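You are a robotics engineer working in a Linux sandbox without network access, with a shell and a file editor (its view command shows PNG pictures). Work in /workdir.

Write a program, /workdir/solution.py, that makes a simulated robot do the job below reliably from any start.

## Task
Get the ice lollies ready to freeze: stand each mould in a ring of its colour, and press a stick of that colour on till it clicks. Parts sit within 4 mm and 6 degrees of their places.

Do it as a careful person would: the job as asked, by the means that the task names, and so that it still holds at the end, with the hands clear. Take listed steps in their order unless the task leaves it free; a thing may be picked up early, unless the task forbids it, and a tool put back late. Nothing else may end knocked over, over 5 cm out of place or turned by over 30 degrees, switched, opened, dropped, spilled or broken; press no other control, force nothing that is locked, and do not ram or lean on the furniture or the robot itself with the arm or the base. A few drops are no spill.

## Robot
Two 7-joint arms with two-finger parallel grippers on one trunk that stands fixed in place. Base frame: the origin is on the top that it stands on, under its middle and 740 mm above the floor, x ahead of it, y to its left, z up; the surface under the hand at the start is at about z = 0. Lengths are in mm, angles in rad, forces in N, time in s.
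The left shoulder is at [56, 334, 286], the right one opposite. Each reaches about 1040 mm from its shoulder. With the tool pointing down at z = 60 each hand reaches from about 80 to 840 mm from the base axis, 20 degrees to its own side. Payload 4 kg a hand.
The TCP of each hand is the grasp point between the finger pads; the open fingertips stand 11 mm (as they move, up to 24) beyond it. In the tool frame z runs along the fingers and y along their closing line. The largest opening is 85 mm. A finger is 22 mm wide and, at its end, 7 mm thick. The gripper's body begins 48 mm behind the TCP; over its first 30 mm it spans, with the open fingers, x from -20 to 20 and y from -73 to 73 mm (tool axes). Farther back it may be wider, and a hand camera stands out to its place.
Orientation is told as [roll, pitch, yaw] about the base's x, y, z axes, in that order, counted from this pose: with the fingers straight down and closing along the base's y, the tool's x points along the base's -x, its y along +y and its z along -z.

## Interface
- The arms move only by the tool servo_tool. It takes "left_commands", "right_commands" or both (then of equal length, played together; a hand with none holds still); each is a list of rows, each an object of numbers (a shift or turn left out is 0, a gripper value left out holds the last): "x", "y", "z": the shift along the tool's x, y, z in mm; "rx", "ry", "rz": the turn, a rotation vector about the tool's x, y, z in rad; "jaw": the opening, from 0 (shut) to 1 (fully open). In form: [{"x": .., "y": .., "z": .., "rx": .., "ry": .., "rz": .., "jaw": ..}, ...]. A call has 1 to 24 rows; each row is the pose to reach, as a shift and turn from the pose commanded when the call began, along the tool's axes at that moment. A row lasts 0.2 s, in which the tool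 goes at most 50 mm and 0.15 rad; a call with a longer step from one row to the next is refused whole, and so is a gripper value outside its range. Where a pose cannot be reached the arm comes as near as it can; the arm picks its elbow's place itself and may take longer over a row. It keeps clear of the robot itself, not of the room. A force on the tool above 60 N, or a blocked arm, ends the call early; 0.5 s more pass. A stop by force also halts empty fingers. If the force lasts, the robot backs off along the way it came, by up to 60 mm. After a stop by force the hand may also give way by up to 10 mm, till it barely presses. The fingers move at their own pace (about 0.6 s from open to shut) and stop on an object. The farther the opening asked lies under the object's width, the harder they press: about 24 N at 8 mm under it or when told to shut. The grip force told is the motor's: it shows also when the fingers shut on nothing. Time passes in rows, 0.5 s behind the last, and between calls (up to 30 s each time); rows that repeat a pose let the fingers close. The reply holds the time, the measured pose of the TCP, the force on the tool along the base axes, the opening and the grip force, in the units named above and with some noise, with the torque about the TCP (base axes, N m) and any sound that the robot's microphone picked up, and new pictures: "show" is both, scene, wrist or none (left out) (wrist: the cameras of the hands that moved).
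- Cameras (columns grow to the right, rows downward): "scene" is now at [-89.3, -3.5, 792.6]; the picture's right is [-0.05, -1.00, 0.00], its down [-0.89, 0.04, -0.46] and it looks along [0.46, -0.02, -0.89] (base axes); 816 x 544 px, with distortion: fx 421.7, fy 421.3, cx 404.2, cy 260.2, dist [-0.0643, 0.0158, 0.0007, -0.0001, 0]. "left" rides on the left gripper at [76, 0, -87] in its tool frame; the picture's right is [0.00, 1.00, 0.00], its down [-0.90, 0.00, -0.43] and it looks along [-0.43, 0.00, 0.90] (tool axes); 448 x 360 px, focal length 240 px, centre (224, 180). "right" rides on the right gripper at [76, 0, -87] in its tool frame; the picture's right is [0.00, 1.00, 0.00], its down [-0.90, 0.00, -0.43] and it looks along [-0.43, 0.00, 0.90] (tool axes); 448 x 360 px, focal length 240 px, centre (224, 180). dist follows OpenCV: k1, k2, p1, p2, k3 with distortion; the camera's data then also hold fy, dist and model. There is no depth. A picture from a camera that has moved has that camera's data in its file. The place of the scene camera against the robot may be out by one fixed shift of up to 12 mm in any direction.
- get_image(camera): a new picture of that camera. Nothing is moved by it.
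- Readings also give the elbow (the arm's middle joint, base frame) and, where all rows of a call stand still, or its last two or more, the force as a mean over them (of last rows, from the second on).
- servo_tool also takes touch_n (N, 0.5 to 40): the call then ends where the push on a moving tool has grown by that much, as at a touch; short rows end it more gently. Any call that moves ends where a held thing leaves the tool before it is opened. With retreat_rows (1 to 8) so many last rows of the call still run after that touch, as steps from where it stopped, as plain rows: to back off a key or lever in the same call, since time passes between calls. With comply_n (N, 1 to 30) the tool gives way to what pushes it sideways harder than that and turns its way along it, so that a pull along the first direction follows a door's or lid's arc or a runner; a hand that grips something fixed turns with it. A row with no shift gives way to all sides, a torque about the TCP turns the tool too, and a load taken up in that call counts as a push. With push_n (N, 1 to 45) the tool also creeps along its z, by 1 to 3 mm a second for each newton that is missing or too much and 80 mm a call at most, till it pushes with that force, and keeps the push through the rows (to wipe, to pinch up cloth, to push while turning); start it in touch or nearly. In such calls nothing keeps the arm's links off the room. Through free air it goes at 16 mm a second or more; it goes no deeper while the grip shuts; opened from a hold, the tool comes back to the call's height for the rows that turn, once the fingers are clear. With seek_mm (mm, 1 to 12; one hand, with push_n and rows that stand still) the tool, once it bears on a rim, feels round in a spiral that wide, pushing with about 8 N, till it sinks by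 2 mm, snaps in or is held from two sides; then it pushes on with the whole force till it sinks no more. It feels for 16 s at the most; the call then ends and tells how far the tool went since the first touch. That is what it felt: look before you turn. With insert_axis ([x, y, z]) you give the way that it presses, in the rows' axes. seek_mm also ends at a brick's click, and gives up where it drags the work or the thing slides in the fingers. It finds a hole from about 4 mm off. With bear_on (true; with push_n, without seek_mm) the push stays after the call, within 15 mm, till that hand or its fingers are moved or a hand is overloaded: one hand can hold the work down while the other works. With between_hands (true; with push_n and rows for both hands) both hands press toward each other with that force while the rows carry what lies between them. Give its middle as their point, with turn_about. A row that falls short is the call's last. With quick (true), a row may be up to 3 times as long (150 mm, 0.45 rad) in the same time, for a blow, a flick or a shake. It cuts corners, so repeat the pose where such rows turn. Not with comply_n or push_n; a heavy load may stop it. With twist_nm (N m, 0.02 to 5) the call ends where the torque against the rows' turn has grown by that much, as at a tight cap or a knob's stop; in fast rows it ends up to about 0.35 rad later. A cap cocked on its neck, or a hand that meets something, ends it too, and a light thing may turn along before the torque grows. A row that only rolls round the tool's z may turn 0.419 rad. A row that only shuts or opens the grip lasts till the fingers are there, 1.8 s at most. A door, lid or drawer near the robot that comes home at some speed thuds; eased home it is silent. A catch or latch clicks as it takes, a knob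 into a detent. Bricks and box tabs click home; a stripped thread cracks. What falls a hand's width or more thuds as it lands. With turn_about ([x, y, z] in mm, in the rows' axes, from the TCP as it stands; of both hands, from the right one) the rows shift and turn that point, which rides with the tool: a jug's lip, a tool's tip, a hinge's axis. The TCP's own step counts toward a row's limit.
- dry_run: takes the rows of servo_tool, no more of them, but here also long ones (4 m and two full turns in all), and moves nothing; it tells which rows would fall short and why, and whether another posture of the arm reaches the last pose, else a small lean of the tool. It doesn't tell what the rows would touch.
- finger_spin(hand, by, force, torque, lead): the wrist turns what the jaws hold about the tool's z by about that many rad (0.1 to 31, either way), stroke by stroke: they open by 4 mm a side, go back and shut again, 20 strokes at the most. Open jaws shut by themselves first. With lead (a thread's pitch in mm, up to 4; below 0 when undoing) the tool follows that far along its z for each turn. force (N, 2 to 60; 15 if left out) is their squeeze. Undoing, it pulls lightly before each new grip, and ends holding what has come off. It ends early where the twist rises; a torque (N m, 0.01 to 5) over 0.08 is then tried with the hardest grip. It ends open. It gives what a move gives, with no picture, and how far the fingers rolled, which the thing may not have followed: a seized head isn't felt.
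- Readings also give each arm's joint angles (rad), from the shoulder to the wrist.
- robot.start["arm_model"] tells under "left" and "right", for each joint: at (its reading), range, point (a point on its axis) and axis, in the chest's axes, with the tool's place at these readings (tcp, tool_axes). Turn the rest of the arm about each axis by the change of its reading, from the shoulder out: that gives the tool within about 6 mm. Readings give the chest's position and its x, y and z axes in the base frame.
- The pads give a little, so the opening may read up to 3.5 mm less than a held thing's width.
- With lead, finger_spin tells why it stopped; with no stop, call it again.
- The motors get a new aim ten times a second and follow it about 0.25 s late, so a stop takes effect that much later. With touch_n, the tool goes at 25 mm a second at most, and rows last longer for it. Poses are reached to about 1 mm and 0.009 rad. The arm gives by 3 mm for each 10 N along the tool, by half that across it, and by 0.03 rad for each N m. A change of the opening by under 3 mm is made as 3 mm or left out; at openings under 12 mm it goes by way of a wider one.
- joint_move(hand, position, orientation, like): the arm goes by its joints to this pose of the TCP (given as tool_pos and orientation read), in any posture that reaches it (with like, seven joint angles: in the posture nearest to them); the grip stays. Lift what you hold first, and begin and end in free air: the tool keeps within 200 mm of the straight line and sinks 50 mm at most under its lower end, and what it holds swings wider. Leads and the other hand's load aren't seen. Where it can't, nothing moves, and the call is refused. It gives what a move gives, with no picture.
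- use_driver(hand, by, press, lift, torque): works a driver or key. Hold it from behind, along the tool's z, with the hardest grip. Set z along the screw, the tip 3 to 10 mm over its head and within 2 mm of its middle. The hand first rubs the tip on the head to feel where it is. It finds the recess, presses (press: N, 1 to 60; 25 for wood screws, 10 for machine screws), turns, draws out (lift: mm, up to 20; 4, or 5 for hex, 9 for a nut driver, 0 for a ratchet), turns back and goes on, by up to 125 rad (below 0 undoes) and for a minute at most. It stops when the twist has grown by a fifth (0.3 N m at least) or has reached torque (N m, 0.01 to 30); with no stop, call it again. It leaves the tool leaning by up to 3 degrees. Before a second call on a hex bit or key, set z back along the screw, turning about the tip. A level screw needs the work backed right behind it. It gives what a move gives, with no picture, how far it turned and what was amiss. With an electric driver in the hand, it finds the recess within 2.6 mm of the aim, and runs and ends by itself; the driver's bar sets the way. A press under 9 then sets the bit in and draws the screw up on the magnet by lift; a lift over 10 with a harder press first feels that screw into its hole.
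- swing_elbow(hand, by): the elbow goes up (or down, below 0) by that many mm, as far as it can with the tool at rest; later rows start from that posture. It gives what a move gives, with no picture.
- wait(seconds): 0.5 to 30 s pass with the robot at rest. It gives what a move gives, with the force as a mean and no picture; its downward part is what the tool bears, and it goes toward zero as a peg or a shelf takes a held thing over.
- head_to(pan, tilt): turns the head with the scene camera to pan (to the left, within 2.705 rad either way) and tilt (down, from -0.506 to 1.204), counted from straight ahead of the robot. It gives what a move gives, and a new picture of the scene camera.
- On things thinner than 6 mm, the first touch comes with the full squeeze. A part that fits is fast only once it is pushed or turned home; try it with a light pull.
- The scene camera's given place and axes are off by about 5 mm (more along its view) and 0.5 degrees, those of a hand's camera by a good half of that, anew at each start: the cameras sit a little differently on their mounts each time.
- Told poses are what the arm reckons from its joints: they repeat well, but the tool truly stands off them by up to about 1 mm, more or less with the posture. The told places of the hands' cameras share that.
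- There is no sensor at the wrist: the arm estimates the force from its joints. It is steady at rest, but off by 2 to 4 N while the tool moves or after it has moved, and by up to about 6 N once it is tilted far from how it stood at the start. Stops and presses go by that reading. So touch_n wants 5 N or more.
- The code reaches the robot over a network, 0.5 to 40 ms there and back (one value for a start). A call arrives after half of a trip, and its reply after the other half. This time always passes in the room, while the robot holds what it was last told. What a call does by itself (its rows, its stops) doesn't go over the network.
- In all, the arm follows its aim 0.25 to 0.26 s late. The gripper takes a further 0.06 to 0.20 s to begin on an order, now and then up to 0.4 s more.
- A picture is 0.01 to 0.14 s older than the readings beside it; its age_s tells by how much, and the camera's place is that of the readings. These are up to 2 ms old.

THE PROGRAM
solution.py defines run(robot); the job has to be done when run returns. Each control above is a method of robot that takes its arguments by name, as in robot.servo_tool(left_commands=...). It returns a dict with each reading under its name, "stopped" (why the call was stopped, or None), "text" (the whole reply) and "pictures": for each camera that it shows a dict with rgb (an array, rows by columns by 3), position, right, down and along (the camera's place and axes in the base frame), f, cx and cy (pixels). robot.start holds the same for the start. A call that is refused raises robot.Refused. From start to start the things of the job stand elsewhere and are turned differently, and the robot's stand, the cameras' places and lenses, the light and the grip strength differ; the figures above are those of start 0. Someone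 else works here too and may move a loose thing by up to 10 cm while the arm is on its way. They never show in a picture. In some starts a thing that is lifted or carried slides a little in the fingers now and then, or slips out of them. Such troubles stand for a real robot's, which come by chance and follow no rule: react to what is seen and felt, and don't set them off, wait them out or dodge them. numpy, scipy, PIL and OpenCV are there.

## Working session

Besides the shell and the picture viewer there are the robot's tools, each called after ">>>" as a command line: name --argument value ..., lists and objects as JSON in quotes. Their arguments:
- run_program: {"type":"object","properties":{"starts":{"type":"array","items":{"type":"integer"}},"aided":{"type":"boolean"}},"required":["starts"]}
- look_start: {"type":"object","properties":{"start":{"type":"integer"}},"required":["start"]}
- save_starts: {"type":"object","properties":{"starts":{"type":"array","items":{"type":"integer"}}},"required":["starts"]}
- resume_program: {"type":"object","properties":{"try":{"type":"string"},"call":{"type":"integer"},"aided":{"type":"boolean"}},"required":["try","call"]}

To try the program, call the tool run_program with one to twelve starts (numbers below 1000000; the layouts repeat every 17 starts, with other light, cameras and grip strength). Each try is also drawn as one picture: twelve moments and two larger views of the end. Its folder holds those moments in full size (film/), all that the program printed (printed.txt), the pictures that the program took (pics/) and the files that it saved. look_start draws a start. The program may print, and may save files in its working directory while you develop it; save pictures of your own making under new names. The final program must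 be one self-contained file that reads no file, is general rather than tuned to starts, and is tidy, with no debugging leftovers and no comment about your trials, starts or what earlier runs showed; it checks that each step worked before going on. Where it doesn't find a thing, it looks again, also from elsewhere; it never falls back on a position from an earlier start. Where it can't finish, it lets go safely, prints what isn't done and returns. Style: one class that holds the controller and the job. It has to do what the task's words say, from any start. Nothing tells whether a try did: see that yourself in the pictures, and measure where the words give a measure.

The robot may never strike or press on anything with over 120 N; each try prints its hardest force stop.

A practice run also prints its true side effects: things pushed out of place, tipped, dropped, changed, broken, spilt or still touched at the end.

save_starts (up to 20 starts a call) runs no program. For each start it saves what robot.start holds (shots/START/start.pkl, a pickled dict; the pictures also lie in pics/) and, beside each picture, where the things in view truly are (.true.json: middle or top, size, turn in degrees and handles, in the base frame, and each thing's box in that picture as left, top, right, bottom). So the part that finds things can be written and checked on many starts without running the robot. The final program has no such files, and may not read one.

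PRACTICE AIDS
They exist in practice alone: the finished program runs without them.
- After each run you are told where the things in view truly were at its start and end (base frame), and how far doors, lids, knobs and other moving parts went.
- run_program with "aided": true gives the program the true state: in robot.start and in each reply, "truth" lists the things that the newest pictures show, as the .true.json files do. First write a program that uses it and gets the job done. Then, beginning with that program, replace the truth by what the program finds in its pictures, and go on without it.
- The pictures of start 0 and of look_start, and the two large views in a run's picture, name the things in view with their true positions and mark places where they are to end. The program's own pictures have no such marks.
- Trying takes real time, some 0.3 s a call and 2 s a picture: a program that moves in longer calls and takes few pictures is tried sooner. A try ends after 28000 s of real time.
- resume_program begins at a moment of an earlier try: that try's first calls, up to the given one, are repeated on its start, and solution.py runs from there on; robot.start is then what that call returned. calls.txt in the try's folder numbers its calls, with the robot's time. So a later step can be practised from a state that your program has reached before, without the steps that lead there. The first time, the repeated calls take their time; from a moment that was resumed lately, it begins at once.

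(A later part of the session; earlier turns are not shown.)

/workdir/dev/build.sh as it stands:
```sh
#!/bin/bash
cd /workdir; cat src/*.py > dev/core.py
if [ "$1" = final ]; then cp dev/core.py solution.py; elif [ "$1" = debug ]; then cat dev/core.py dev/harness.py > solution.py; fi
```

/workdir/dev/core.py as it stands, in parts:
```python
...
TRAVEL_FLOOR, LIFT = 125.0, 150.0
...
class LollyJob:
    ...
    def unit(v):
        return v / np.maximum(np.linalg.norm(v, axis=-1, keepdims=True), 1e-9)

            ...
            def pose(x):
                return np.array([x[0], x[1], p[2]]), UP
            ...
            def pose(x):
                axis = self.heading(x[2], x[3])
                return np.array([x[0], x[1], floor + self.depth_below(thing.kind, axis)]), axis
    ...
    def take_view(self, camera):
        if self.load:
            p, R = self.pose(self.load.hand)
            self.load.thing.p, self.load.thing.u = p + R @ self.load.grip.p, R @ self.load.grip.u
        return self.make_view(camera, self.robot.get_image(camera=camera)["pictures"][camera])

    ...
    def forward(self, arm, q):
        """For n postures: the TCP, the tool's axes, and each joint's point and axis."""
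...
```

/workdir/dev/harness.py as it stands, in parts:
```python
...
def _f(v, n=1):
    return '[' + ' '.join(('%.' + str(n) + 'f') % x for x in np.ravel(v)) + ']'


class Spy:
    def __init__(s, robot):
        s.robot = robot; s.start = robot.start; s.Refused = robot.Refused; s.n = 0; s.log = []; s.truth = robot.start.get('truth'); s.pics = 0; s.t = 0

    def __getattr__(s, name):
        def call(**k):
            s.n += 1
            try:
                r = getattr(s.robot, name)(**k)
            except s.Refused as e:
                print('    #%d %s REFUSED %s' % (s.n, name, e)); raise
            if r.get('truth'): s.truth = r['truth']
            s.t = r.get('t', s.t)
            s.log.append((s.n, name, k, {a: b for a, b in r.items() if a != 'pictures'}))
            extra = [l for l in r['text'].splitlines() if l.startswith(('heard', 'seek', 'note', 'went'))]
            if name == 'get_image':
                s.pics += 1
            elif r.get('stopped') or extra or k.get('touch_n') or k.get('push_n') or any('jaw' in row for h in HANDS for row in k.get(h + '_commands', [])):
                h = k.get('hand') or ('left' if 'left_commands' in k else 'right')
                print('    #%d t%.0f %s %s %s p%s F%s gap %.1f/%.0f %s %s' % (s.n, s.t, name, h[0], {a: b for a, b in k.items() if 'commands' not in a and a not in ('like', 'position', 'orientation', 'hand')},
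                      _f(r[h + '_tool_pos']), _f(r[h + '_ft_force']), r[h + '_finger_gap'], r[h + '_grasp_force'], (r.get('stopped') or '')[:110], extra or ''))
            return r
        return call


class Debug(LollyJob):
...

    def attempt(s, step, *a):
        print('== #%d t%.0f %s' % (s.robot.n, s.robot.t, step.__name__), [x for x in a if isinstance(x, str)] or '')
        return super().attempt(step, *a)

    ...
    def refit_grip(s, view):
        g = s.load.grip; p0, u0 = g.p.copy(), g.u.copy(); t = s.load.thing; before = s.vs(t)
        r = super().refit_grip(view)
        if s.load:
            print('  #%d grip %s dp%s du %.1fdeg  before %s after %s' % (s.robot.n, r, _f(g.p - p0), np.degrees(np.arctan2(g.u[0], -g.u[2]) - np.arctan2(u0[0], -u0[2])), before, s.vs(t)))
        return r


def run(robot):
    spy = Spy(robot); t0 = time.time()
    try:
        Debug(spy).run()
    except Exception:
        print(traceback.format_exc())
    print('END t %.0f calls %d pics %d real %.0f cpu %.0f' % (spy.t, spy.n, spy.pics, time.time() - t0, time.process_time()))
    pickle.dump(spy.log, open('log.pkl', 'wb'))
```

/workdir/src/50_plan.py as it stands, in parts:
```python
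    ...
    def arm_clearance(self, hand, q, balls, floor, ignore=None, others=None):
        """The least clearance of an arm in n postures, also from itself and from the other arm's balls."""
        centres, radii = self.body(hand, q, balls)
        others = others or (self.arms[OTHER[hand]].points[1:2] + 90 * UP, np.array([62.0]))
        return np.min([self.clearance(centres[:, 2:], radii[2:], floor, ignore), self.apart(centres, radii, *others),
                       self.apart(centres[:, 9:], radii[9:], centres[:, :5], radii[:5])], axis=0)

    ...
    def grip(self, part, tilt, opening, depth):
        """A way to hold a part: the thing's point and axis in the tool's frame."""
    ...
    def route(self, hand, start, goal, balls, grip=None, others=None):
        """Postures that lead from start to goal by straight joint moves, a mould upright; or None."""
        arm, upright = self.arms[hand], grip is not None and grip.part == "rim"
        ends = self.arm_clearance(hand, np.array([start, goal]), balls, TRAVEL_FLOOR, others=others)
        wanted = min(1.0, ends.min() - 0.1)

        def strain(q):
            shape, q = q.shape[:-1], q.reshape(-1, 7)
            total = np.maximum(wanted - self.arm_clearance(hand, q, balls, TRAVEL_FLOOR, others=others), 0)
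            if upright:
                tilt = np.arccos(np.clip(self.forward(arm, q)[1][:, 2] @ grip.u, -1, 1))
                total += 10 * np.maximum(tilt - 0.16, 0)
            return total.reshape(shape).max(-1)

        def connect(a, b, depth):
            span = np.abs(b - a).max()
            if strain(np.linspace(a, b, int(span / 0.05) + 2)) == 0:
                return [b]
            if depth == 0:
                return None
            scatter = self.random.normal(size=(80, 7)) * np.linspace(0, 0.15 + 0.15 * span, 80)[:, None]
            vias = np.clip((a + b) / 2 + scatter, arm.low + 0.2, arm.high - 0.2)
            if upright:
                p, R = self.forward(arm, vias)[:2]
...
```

```bash
cd /workdir; head -n 130 runs/008_start0/printed.txt | cut -c1-260
```

```text
== #0 t0 get_bearings 
== #0 t0 calibrate ['left']
  mount left True [1.7 -2.9 -1.0] [-1.2 4.8 1.8] stand [349.31 11.29 1.58] standERR [-0.7 -0.7] 0.2
== #7 t16 calibrate ['right']
  mount right True [0.3 -1.8 -0.3] [-5.8 2.5 1.5] stand [350.89 12.76 1.57] standERR [0.9 0.8] -0.0
== #14 t34 park ['left']
== #15 t35 park ['right']
  mount scene True [0.0 -1.9 -5.7] [-6.5 1.6 0.7] stand [350.89 12.76 1.57] standERR [0.9 0.8] -0.0
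  holder [ 340.   -265.      1.56] leaflet [ 6.05e+02 -5.00e+01  4.50e-02] wall [ 8.25e+02 -1.00e+01  5.00e-03] ['purple' 'green' 'orange' 'orange' 'purple' 'green']
   green mould p[535 196 80] u[0.00 0.00 1.00] q0.79 g2.3 f0 ERR [-0.2 0.7 0.0] 0.0deg
   green stick p[360 -451 23] u[-0.97 -0.23 -0.00] q0.79 g2.4 f0 ERR [0.4 -1.1 0.0] 0.5deg
   green mould p[219 45 80] u[0.00 0.00 1.00] q0.85 g1.9 f0 ERR [1.1 0.8 0.0] 0.0deg
   green stick p[217 -294 23] u[-0.37 0.93 -0.03] q0.77 g2.1 f0 ERR [0.8 1.2 0.1] 1.9deg
   purple mould p[494 97 80] u[0.00 0.00 1.00] q0.79 g2.2 f0 ERR [0.7 0.7 0.0] 0.0deg
   purple stick p[462 -304 23] u[-1.00 -0.04 -0.02] q0.79 g2.9 f0 ERR [0.2 -0.5 0.1] 1.1deg
   purple mould p[352 415 80] u[0.00 0.00 1.00] q0.83 g2.2 f0 ERR [0.8 -0.1 0.0] 0.0deg
   purple stick p[211 -131 23] u[0.91 0.41 0.01] q0.73 g2.0 f0 ERR [1.6 1.1 -0.0] 0.6deg
   orange stick p[507 -202 23] u[0.98 0.22 -0.00] q0.79 g2.4 f0 ERR [1.7 0.9 0.0] 0.4deg
   orange mould p[429 202 80] u[0.00 0.00 1.00] q0.80 g2.2 f0 ERR [0.6 0.9 0.0] 0.0deg
   orange mould p[199 209 80] u[0.00 0.00 1.00] q0.86 g1.9 f0 ERR [1.0 1.6 0.0] 0.0deg
   orange stick p[155 114 23] u[-1.00 -0.06 -0.02] q0.80 g1.9 f0 ERR [0.2 1.2 0.1] 1.3deg
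== #18 t39 take 
  pick left rim b0 gap 58 roll 0.00 cl 3.6 cost 2.1 green mould p[535 196 80] u[0.00 0.00 1.00] q0.79 g2.3 f0 ERR [-0.2 0.7 0.0] 0.0deg
    #19 t47 servo_tool l {} p[368.8 472.8 436.2] F[0.2 -0.5 1.7] gap 58.4/0  
  #21 left GONE orange mould p[429 202 80] u[0.00 0.00 1.00] q0.80 g2.2 f0 ERR [0.6 0.9 0.0] 0.0deg
  #21 left stand moved [-0.31 -3.18 0.01] standERR [0.6 -2.4] 0.6
  #21 aim green mould p[535 195 80] u[0.00 0.00 1.00] q0.88 g1.0 f1 ERR [-0.5 -0.5 0.0] 0.0deg
  #24 left NEW orange mould p[426 199 80] u[0.00 0.00 1.00] q0.77 g1.1 f0 ERR [-2.2 -1.9 0.0] 0.0deg
  #24 aim green mould p[534 194 80] u[0.00 0.00 1.00] q0.80 g0.7 f1 ERR [-0.7 -1.2 0.0] 0.0deg
    #26 t56 servo_tool l {'touch_n': 6.0} p[534.8 193.4 78.1] F[0.1 1.0 1.0] gap 58.4/0  
    #27 t57 servo_tool l {} p[535.0 193.6 78.0] F[0.6 0.8 1.8] gap 38.0/21  
== #28 t59 place 
  #29 grip 0.3303783 dp[-1.6 -0.0 0.7] du -0.0deg  before ERR [0.6 0.1 -1.2] 0.8deg after ERR [-1.0 0.5 -1.9] 0.8deg
    #30 t60 joint_move l {} p[522.8 169.6 231.0] F[1.0 0.2 0.4] gap 28.4/0 stopped (left hand): the held thing left the tool; the commanded pose is now the measured one ['heard: thud']
place: the green mould is not in the fingers
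== #30 t60 search 
== #33 t61 search 
== #36 t65 search 
  #38 right stand moved [-0.03 3.62 -0.01] standERR [0.5 1.9] -0.0
== #39 t70 search 
  #41 left stand moved [-0.92 -3.40 0.00] standERR [-0.4 -1.5] 0.2
== #42 t73 search 
== #46 t78 search 
  #48 right stand moved [0.75 1.64 -0.00] standERR [0.4 0.1] 0.2
== #49 t82 search 
== #53 t88 search 
  #56 left stand moved [-1.05 -1.77 0.00] standERR [-0.7 -1.7] 0.3
== #57 t95 take 
  pick left rim b0 gap 58 roll 0.00 cl 4.5 cost 1.2 purple mould p[490 94 80] u[0.00 0.00 1.00] q0.87 g1.2 f0 ERR [-1.4 -1.0 0.0] 0.0deg
    #58 t98 servo_tool l {} p[539.8 39.9 250.6] F[0.2 1.1 1.3] gap 58.4/0  
  #60 aim purple mould p[490 94 80] u[0.00 0.00 1.00] q0.93 g1.0 f1 ERR [-1.3 -1.0 0.0] 0.0deg
  #63 aim purple mould p[490 94 80] u[0.00 0.00 1.00] q0.92 g0.7 f1 ERR [-1.2 -1.2 0.0] 0.0deg
    #65 t106 servo_tool l {'touch_n': 6.0} p[489.5 94.2 78.5] F[0.6 0.3 3.1] gap 58.4/0  
    #66 t108 servo_tool l {} p[489.5 94.3 78.7] F[0.9 0.6 3.6] gap 38.8/22  
== #67 t109 place 
  #68 grip 0.26038194 dp[-1.0 0.0 1.1] du -1.0deg  before ERR [-1.7 1.3 -0.2] 2.2deg after ERR [-2.2 2.1 -1.3] 3.2deg
  #70 grip 0.38135415 dp[-1.7 -0.0 2.3] du 1.4deg  before ERR [-1.4 1.7 -1.0] 2.1deg after ERR [-1.9 3.3 -3.3] 0.7deg
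  #70 aim ring 0 goal[384.0 -58.8 85.0] seat[0.0 0.0 0.0]  standERR [-1.3 -0.9] 0.2
  #73 grip 0.46869004 dp[0.3 0.0 -0.8] du 1.1deg  before ERR [-1.6 3.1 -4.0] 1.0deg after ERR [-1.5 2.8 -3.2] 0.2deg
  #73 aim ring 0 goal[384.1 -58.7 85.0] seat[0.0 0.0 0.0]  standERR [-1.1 -0.8] 0.2
    #75 t119 servo_tool l {'touch_n': 6.0} p[384.4 -60.3 83.9] F[1.1 1.3 2.9] gap 38.4/21 stopped in row 17 (left hand): the force on the tool changed by as much as was asked; the commanded pose now l 
    #76 t120 servo_tool l {'touch_n': 8.0} p[384.4 -60.3 83.9] F[0.4 1.5 2.4] gap 38.4/22 stopped in row 3 (left hand): the force on the tool changed by as much as was asked; the commanded pose now li 
    #77 t121 servo_tool l {} p[384.4 -60.3 83.8] F[0.4 1.0 2.2] gap 58.4/0  
== #79 t122 take 
  pick left rim b0 gap 58 roll 0.00 cl 3.3 cost 1.8 green mould p[219 45 80] u[0.00 0.00 1.00] q0.84 g1.9 f0 ERR [1.1 0.7 0.0] 0.0deg
    #80 t124 servo_tool l {} p[384.7 -60.5 153.3] F[-0.2 -0.5 0.9] gap 58.4/0  
  #82 aim green mould p[217 43 80] u[0.00 0.00 1.00] q0.92 g1.0 f1 ERR [-1.0 -1.5 0.0] 0.0deg
  #85 aim green mould p[217 43 80] u[0.00 0.00 1.00] q0.93 g0.7 f1 ERR [-1.4 -1.1 0.0] 0.0deg
    #87 t132 servo_tool l {'touch_n': 6.0} p[216.8 43.0 79.0] F[-1.3 0.3 2.0] gap 58.4/0  
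    #88 t134 servo_tool l {} p[216.9 42.9 78.9] F[-1.0 0.1 2.1] gap 38.4/22  
== #89 t136 place 
  #90 grip 0.3888889 dp[-2.1 -0.0 0.9] du -0.0deg  before ERR [-0.3 -1.4 -1.0] 0.8deg after ERR [-0.3 0.6 -1.9] 0.8deg
  #92 grip 0.36647546 dp[-1.4 0.0 1.7] du 0.6deg  before ERR [0.4 1.0 -1.7] 1.0deg after ERR [0.1 2.4 -3.4] 1.4deg
  #92 aim ring 5 goal[314.7 81.3 85.0] seat[0.0 0.0 0.0]  standERR [-0.0 -0.5] 0.2
  #95 grip 0.46976838 dp[0.0 0.0 0.8] du 1.3deg  before ERR [0.1 2.4 -2.7] 1.7deg after ERR [0.1 2.4 -3.6] 2.7deg
  #95 aim ring 5 goal[314.3 80.8 85.0] seat[0.0 0.0 0.0]  standERR [-0.4 -1.0] 0.3
    #97 t143 servo_tool l {'touch_n': 6.0} p[315.9 76.9 128.1] F[0.0 0.3 2.3] gap 38.4/21 stopped in row 8 (left hand): the force on the tool changed by as much as was asked; the commanded pose now li 
    #98 t144 servo_tool l {'touch_n': 8.0} p[316.0 76.6 127.5] F[-0.4 0.2 1.9] gap 38.0/21 stopped in row 2 (left hand): the force on the tool changed by as much as was asked; the commanded pose now li 
place: the mould does not go into its ring
== #99 t145 place 
  #100 grip 0.44941857 dp[-1.7 -0.0 1.0] du 2.6deg  before ERR [0.2 3.3 -4.8] 1.0deg after ERR [-0.3 4.9 -5.8] 3.2deg
  #102 grip 0.4537324 dp[-0.9 0.0 -0.4] du 0.0deg  before ERR [-2.5 3.5 -6.3] 2.9deg after ERR [-3.2 4.0 -6.0] 2.9deg
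  #102 aim ring 5 goal[314.6 80.9 85.0] seat[0.0 0.0 0.0]  standERR [-0.2 -1.0] 0.2
  #105 grip 0.43560767 dp[0.1 0.0 0.6] du 0.4deg  before ERR [-3.6 4.6 -5.8] 3.9deg after ERR [-3.5 4.6 -6.4] 4.1deg
  #105 aim ring 5 goal[314.7 80.5 85.0] seat[0.0 0.0 0.0]  standERR [0.1 -1.3] 0.3
    #107 t154 servo_tool l {'touch_n': 6.0} p[319.3 77.5 127.0] F[0.2 -0.2 2.2] gap 37.2/20 stopped in row 9 (left hand): the force on the tool changed by as much as was asked; the commanded pose now li 
    #108 t155 servo_tool l {'touch_n': 8.0} p[320.0 77.5 126.5] F[-0.6 -1.1 2.5] gap 37.2/20 stopped in row 3 (left hand): the force on the tool changed by as much as was asked; the commanded pose now li 
place: the mould does not go into its ring
== #109 t156 place 
  #110 grip 0.44762433 dp[-0.4 -0.0 -0.7] du 2.5deg  before ERR [-3.1 3.1 -7.3] 2.0deg after ERR [-3.5 3.3 -6.6] 4.2deg
  #112 grip 0.39453557 dp[-0.5 0.0 -0.5] du 0.8deg  before ERR [-4.6 2.7 -6.8] 4.7deg after ERR [-5.2 2.7 -6.3] 5.4deg
  #112 aim ring 5 goal[314.6 80.4 85.0] seat[0.0 0.0 0.0]  standERR [0.1 -1.4] 0.4
  #115 grip 0.38685715 dp[-0.3 0.0 0.9] du 0.2deg  before ERR [-5.8 2.7 -6.8] 5.0deg after ERR [-6.0 2.7 -7.7] 5.2deg
  #115 aim ring 5 goal[314.9 80.2 85.0] seat[0.0 0.0 0.0]  standERR [0.3 -1.6] 0.3
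    #117 t164 servo_tool l {'touch_n': 6.0} p[322.1 80.2 126.6] F[-0.4 0.8 2.6] gap 37.2/20 stopped in row 9 (left hand): the force on the tool changed by as much as was asked; the commanded pose now li 
    #118 t165 servo_tool l {'touch_n': 8.0} p[322.1 80.1 126.6] F[-0.2 0.5 2.5] gap 37.2/20 stopped in row 2 (left hand): the force on the tool changed by as much as was asked; the commanded pose now li 
place: the mould does not go into its ring
== #119 t167 place 
  #120 grip 0.3800086 dp[0.7 0.0 -0.6] du 0.7deg  before ERR [-5.5 2.4 -7.7] 4.9deg after ERR [-4.9 2.4 -6.9] 5.4deg
  #122 grip 0.4180699 dp[-0.2 0.0 1.0] du 0.2deg  before ERR [-1.8 6.1 -7.0] 5.0deg after ERR [-1.9 6.2 -8.0] 5.2deg
  #122 aim ring 5 goal[314.7 80.8 85.0] seat[0.0 0.0 0.0]  standERR [-0.0 -1.1] 0.2
  #125 grip 0.40095297 dp[-0.3 0.0 0.4] du 0.7deg  before ERR [-1.2 6.5 -7.6] 5.7deg after ERR [-1.4 6.7 -8.1] 6.3deg
  #125 aim ring 5 goal[314.7 80.4 85.0] seat[0.0 0.0 0.0]  standERR [-0.0 -1.5] 0.3
    #127 t176 servo_tool l {'touch_n': 6.0} p[318.8 75.5 126.3] F[0.0 1.1 0.9] gap 37.2/20 stopped in row 9 (left hand): the force on the tool changed by as much as was asked; the commanded pose now li 
    #128 t177 servo_tool l {'touch_n': 8.0} p[319.0 75.2 126.2] F[-0.2 1.6 1.9] gap 37.2/19 stopped in row 2 (left hand): the force on the tool changed by as much as was asked; the commanded pose now li 
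place: the mould does not go into its ring
== #129 t178 set_down 
set_down: the left arm has no free way
== #129 t178 set_down 
set_down: the left arm has no free way
== #129 t178 set_down 
set_down: the left arm has no free way
== #129 t178 set_down 
set_down: the left arm has no free way
== #129 t178 set_down 
set_down: the left arm has no free way
== #129 t178 set_down 
set_down: the left arm has no free way
== #129 t178 set_down 
set_down: the left arm has no free way
== #129 t178 set_down 
set_down: the left arm has no free way
== #129 t178 set_down 
set_down: the left arm has no free way
== #129 t178 set_down 
set_down: the left arm has no free way
== #129 t178 set_down 
set_down: the left arm has no free way
== #129 t178 set_down 
set_down: the left arm has no free way
```

View /workdir/runs/008_start0/film.png

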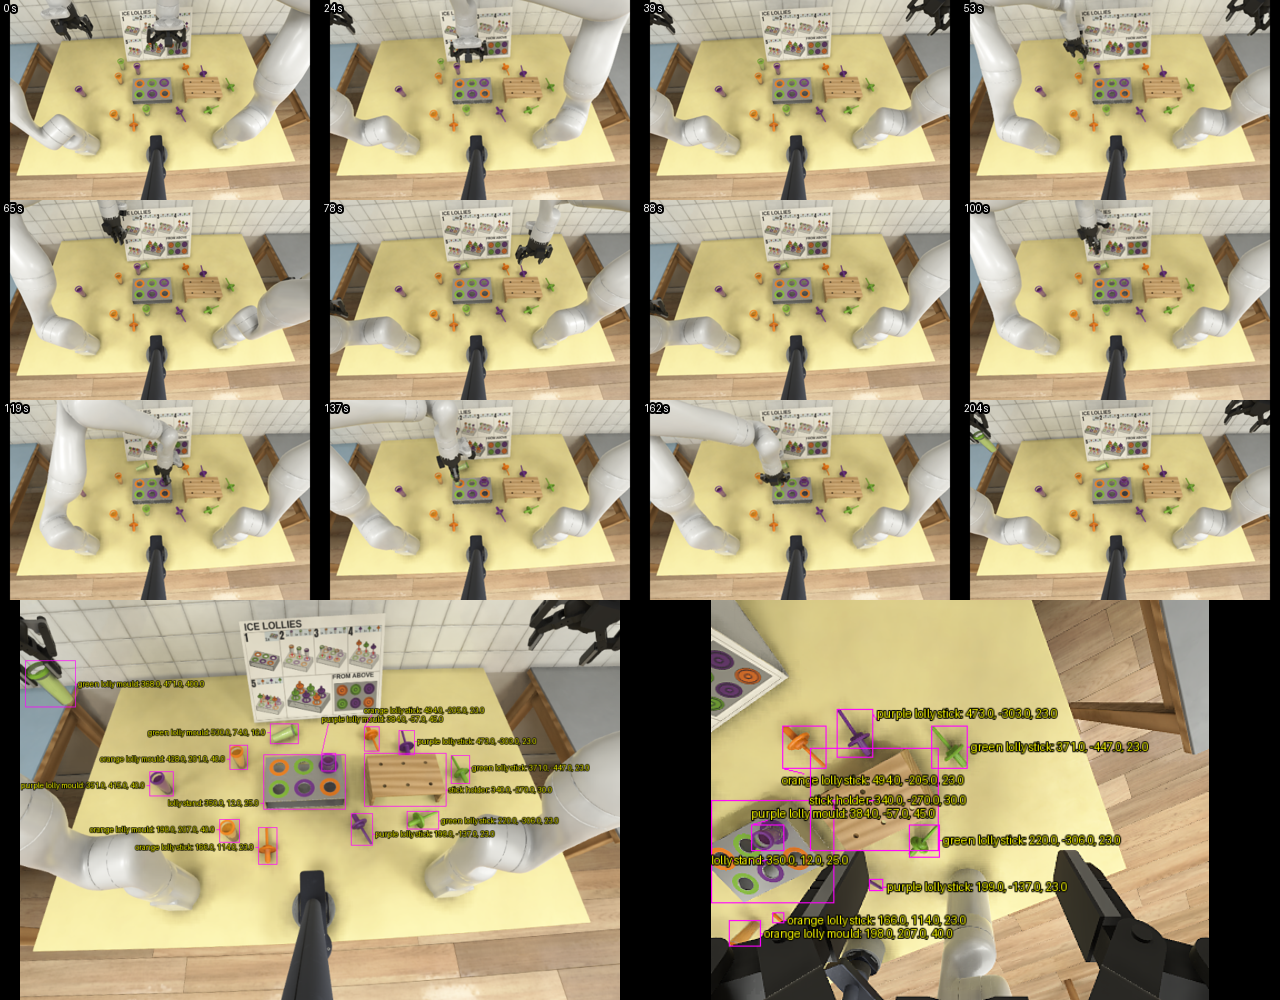

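```bash
cd /workdir; ls runs/008_start0/pics | grep png | tr '\n' ' '; cat dev/mont.py; python dev/mont.py /tmp/m.png 3 1.3 runs/008_start0/pics/{024,029,068,073,095,125}_left.png; python - <<'EOF'
import pickle
L=pickle.load(open('runs/008_start0/log.pkl','rb'))
for n,name,k,r in L:
    if n in(27,28,30): print(n,name,str(k)[:300]); print(r['text'][:1500])
EOF
```

```text
000_left.png 000_right.png 000_scene.png 004_left.png 006_left.png 009_left.png 013_right.png 016_right.png 018_right.png 022_scene.png 023_scene.png 027_left.png 030_left.png 037_left.png 040_left.png 041_scene.png 043_right.png 044_scene.png 046_right.png 047_scene.png 049_left.png 050_scene.png 053_left.png 054_scene.png 056_right.png 057_scene.png 061_right.png 062_scene.png 066_left.png 067_scene.png 071_left.png 074_left.png 080_left.png 082_left.png 086_left.png 093_scene.png 096_left.png 099_left.png 105_left.png 108_left.png 111_left.png 117_left.png 119_left.png 122_left.png 128_left.png 130_left.png 133_left.png 139_left.png 141_left.png 145_left.png import sys,cv2,numpy as np
# mont.py out cols scale files...
out,cols,sc=sys.argv[1],int(sys.argv[2]),float(sys.argv[3]); fs=sys.argv[4:]
ims=[]
for f in fs:
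    im=cv2.imread(f); im=cv2.resize(im,None,fx=sc,fy=sc,interpolation=cv2.INTER_CUBIC if sc>1 else cv2.INTER_AREA)
    cv2.putText(im,f.split('/')[-1][:-4],(4,14),0,0.5,(0,0,255),1); ims.append(im)
H=max(i.shape[0] for i in ims); W=max(i.shape[1] for i in ims)
ims=[cv2.copyMakeBorder(i,0,H-i.shape[0],0,W-i.shape[1],0) for i in ims]
while len(ims)%cols: ims.append(ims[0]*0)
cv2.imwrite(out,np.vstack([np.hstack(ims[i:i+cols]) for i in range(0,len(ims),cols)]))
27 servo_tool {'left_commands': [{'jaw': 0.32941176470588235}, {'jaw': 0.32941176470588235}, {'jaw': 0.32941176470588235}]}
t: 57.0
left_tool_pos: [535.0, 193.6, 78.0]
left_orientation: [-0.005, 0.004, 2.883]
left_ft_force: [0.6, 0.8, 1.8]
left_mean force: [0.67, 0.83, 1.5]
left_torque: [-0.3, 0.07, 0.08]
left_finger_gap: 38.0
left_grasp_force: 21.0
left_joint angles: [0.272, 0.696, -0.012, 1.656, 0.019, 0.785, -0.037]
left_elbow: [321.1, 263.0, 608.9]
right_tool_pos: [369.0, -472.7, 436.0]
right_orientation: [-0.045, 0.081, 2.201]
right_ft_force: [0.0, 0.8, 0.5]
right_mean force: [-0.04, 0.83, 0.56]
right_torque: [-0.11, -0.09, -0.03]
right_finger_gap: 85.2
right_grasp_force: 0.1
right_joint angles: [-0.25, -0.005, 0.187, 1.456, 0.0, 1.6, -0.503]
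right_elbow: [58.1, -334.8, 706.7]
left joints allow a turn about the tool's z of: [4.014, -3.84]
chest position: [-0.0, 0.0, 285.9]
chest axes: [[1.0, 0.0, 0.0], [0.0, 1.0, 0.0], [0.0, 0.0, 1.0]]
head pan, tilt: [-0.049, 1.093]
28 servo_tool {'left_commands': [{'x': -0.01934399178540788, 'y': -0.1521776534615268, 'z': -30.181672445341277, 'rx': -0.0010012805034234965, 'ry': -0.0007983942849558536, 'rz': 0.0006433446506077184}, {'x': -0.03868798357081576, 'y': -0.3043553069230536, 'z': -60.363344890682555, 'rx': -0.002002561006846993, 'r
t: 58.7
left_tool_pos: [534.0, 194.7, 229.7]
left_orientation: [-0.004, 0.0, 2.875]
left_ft_force: [0.3, 0.0, 0.7]
left_torque: [0.0, -0.1, -0.14]
left_finger_gap: 38.0
left_grasp_force: 20.7
left_joint angles: [0.264, 0.499, -0.021, 1.45, 0.014, 1.192, -0.021]
left_elbow: [255.9, 282.9, 655.2]
right_tool_pos: [369.0, -472.7, 436.0]
right_orientation: [-0.045, 0.081, 2.201]
right_ft_force: [0.0, 0.9, 0.6]
right_torque: [-0.13, -0.09, -0.03]
right_finger_gap: 85.2
right_grasp_force: 0.0
right_joint angles: [-0.25, -0.005, 0.187, 1.456, 0.0, 1.6, -0.503]
right_elbow: [58.1, -334.8, 706.7]
left joints allow a turn about the tool's z of: [3.84, -3.84]
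chest position: [-0.0, 0.0, 285.9]
chest axes: [[1.0, 0.0, 0.0], [0.0, 1.0, 0.0], [0.0, 0.0, 1.0]]
head pan, tilt: [-0.049, 1.093]
30 joint_move {'hand': 'left', 'position': [386.7181680225599, 8.793404526255415, 234.6402167420947], 'like': [0.7735713840801683, 0.41731385159628986, -0.0008672260023500358, 1.5676910486691307, 0.0004649683630298477, 1.1568639538804266, 0.01085259232944295], 'orientation': [-9.631226927098169e-10, -0.0003587145
t: 59.9
left_tool_pos: [522.8, 169.6, 231.0]
left_orientation: [0.004, 0.002, 2.822]
left_ft_force: [1.0, 0.2, 0.4]
left_torque: [0.01, 0.14, -0.01]
left_finger_gap: 28.4
left_grasp_force: 0.2
left_joint angles: [0.311, 0.49, -0.026, 1.463, 0.01, 1.189, -0.019]
left_elbow: [249.9, 275.2, 657.0]
right_tool_pos: [369.0, -472.7, 435.9]
right_orientation: [-0.045, 0.079, 2.201]
right_ft_force: [-0.4, 1.4, 1.5]
right_torque: [-0.18, -0.12, 0.05]
right_finger_gap: 85.2
right_grasp_force: 0.1
right_joint angles: [-0.25, -0.005, 0.187, 1.456, 0.0, 1.6, -0.503]
right_elbow: [58.1, -334.8, 706.7]
chest position: [-0.0, 0.0, 285.9]
chest axes: [[1.0, -0.0001, 0.0], [0.0001, 1.0, 0.0], [0.0, 0.0, 1.0]]
head pan, tilt: [-0.049, 1.093]
heard: thud
stopped (left hand): the held thing left the tool; the commanded pose is now the measured one[ WARN:0@0.007] global loadsave.cpp:275 findDecoder imread_('runs/008_start0/pics/024_left.png'): can't open/read file: check file path/integrity
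Traceback (most recent call last):
  File "/workdir/dev/mont.py", line 6, in <module>
    im=cv2.imread(f); im=cv2.resize(im,None,fx=sc,fy=sc,interpolation=cv2.INTER_CUBIC if sc>1 else cv2.INTER_AREA)
                         ~~~~~~~~~~^^^^^^^^^^^^^^^^^^^^^^^^^^^^^^^^^^^^^^^^^^^^^^^^^^^^^^^^^^^^^^^^^^^^^^^^^^^^^^^
cv2.error: OpenCV(4.12.0) /io/opencv/modules/imgproc/src/resize.cpp:4208: error: (-215:Assertion failed) !ssize.empty() in function 'resize'
```

```bash
cd /workdir; python dev/mont.py /tmp/m.png 3 1.3 runs/008_start0/pics/{030,037,080,086,108,145}_left.png; cat runs/008_start0/pics/037_left.json; df -h . | tail -1
```

```text
{"position": [607.2, 173.5, 316.2], "right": [-0.2638, -0.9645, -0.0029], "down": [-0.8706, 0.2368, 0.4313], "along": [-0.4153, 0.1163, -0.9022], "f": 239.7, "cx": 224.0, "cy": 180.0, "age_s": 0.094}/dev/vda        252G  1.9G   80G   3% /
```

View /tmp/m.png

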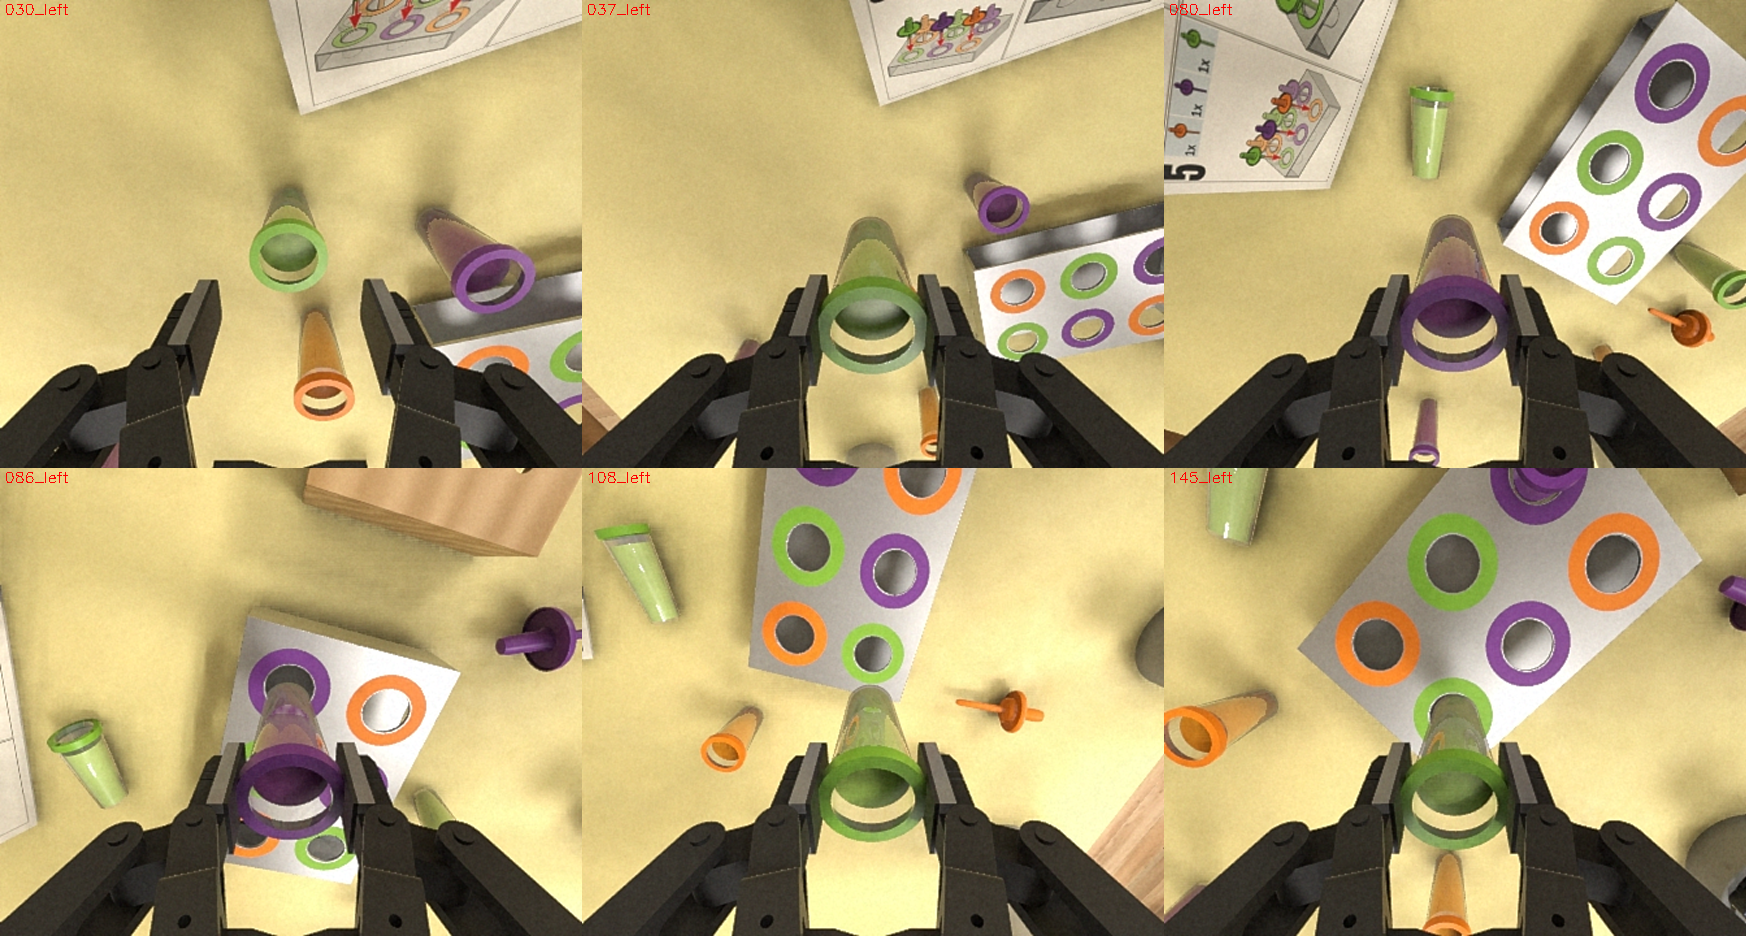

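```bash
cd /workdir; python - <<'EOF'
import re
s=open('dev/harness.py').read()
s=s.replace("""            s.log.append((s.n, name, k, {a: b for a, b in r.items() if a != 'pictures'}))
""","""            s.log.append((s.n, name, k, {**r, 'pictures': {c: {a: b for a, b in p.items() if a != 'rgb'} for c, p in r.get('pictures', {}).items()}}))
""")
s=s.replace("""        r = super().refit_grip(view)
""","""        s.robot.log[-1][3]['load'] = dict(kind=t.kind, colour=t.colour, p=p0, u=u0, part=g.part, hand=s.load.hand)
        T = [x for x in s.robot.truth or [] if x['name'] == t.colour + ' lolly ' + t.kind]
        if CHEAT and T:
            tp, tu = min(map(_true_pose, T), key=lambda x: np.linalg.norm(x[0] - t.p)); p, R = s.pose(s.load.hand); r = 'true'
            print('  #%d inhand true-est dp%s du%s' % (s.robot.n, _f((tp - p) @ R - g.p), _f(np.degrees(tu @ R - g.u))))
            if np.linalg.norm(((tp - p) @ R - g.p)[[0, 2]]) > 2.2 or tu @ t.u < np.cos(0.04):
                g.p, g.u = (tp - p) @ R * [1, 0, 1], s.unit(tu @ R * [1, 0, 1])
            return r
        r = super().refit_grip(view)
""")
s=s.replace("class Spy:","CHEAT = True\n\n\nclass Spy:")
s=s.replace("""    def attempt(s, step, *a):
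""","""    def take_view(s, camera):
        v = super().take_view(camera)
        s.robot.log[-1][3].update(state={a: b for a, b in s.state.items() if a not in ('pictures', 'truth')}, correction=s.correction[camera].copy(), stand=None if s.stand is None else s.stand.copy(), holder=s.holder, leaflet=s.leaflet, wall=s.wall, ring_colours=s.ring_colours,
                                  things=[{a: b for a, b in vars(t).items() if a != 'view'} for t in s.things], balance=s.balance)
        return v

    def attempt(s, step, *a):
""")
s=s.replace("pickle.dump(spy.log,","pickle.dump([(0, 'start', {}, {**robot.start, 'pictures': {c: {a: b for a, b in p.items() if a != 'rgb'} for c, p in robot.start['pictures'].items()}})] + spy.log,")
open('dev/harness.py','w').write(s)
s=open('src/50_plan.py').read()
s=s.replace("""        wanted = min(1.0, ends.min() - 0.1)

        def strain(q):
            shape, q = q.shape[:-1], q.reshape(-1, 7)
            total = np.maximum(wanted - self.arm_clearance(hand, q, balls, TRAVEL_FLOOR, others=others), 0)
            if upright:
                tilt = np.arccos(np.clip(self.forward(arm, q)[1][:, 2] @ grip.u, -1, 1))
                total += 10 * np.maximum(tilt - 0.16, 0)
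            return total.reshape(shape).max(-1)
""","""        wanted = min(1.0, ends.min() - 0.1)

        def tilt(q):
            return np.arccos(np.clip(self.forward(arm, q)[1][:, 2] @ grip.u, -1, 1))

        def strain(q):
            shape, q = q.shape[:-1], q.reshape(-1, 7)
            total = np.maximum(wanted - self.arm_clearance(hand, q, balls, TRAVEL_FLOOR, others=others), 0)
            if upright:
                total += 10 * np.maximum(tilt(q) - 0.16 - tilt(np.array([start, goal])).max(), 0)
            return total.reshape(shape).max(-1)
""")
open('src/50_plan.py','w').write(s)
EOF
dev/build.sh debug
```

```text
(no output)
```

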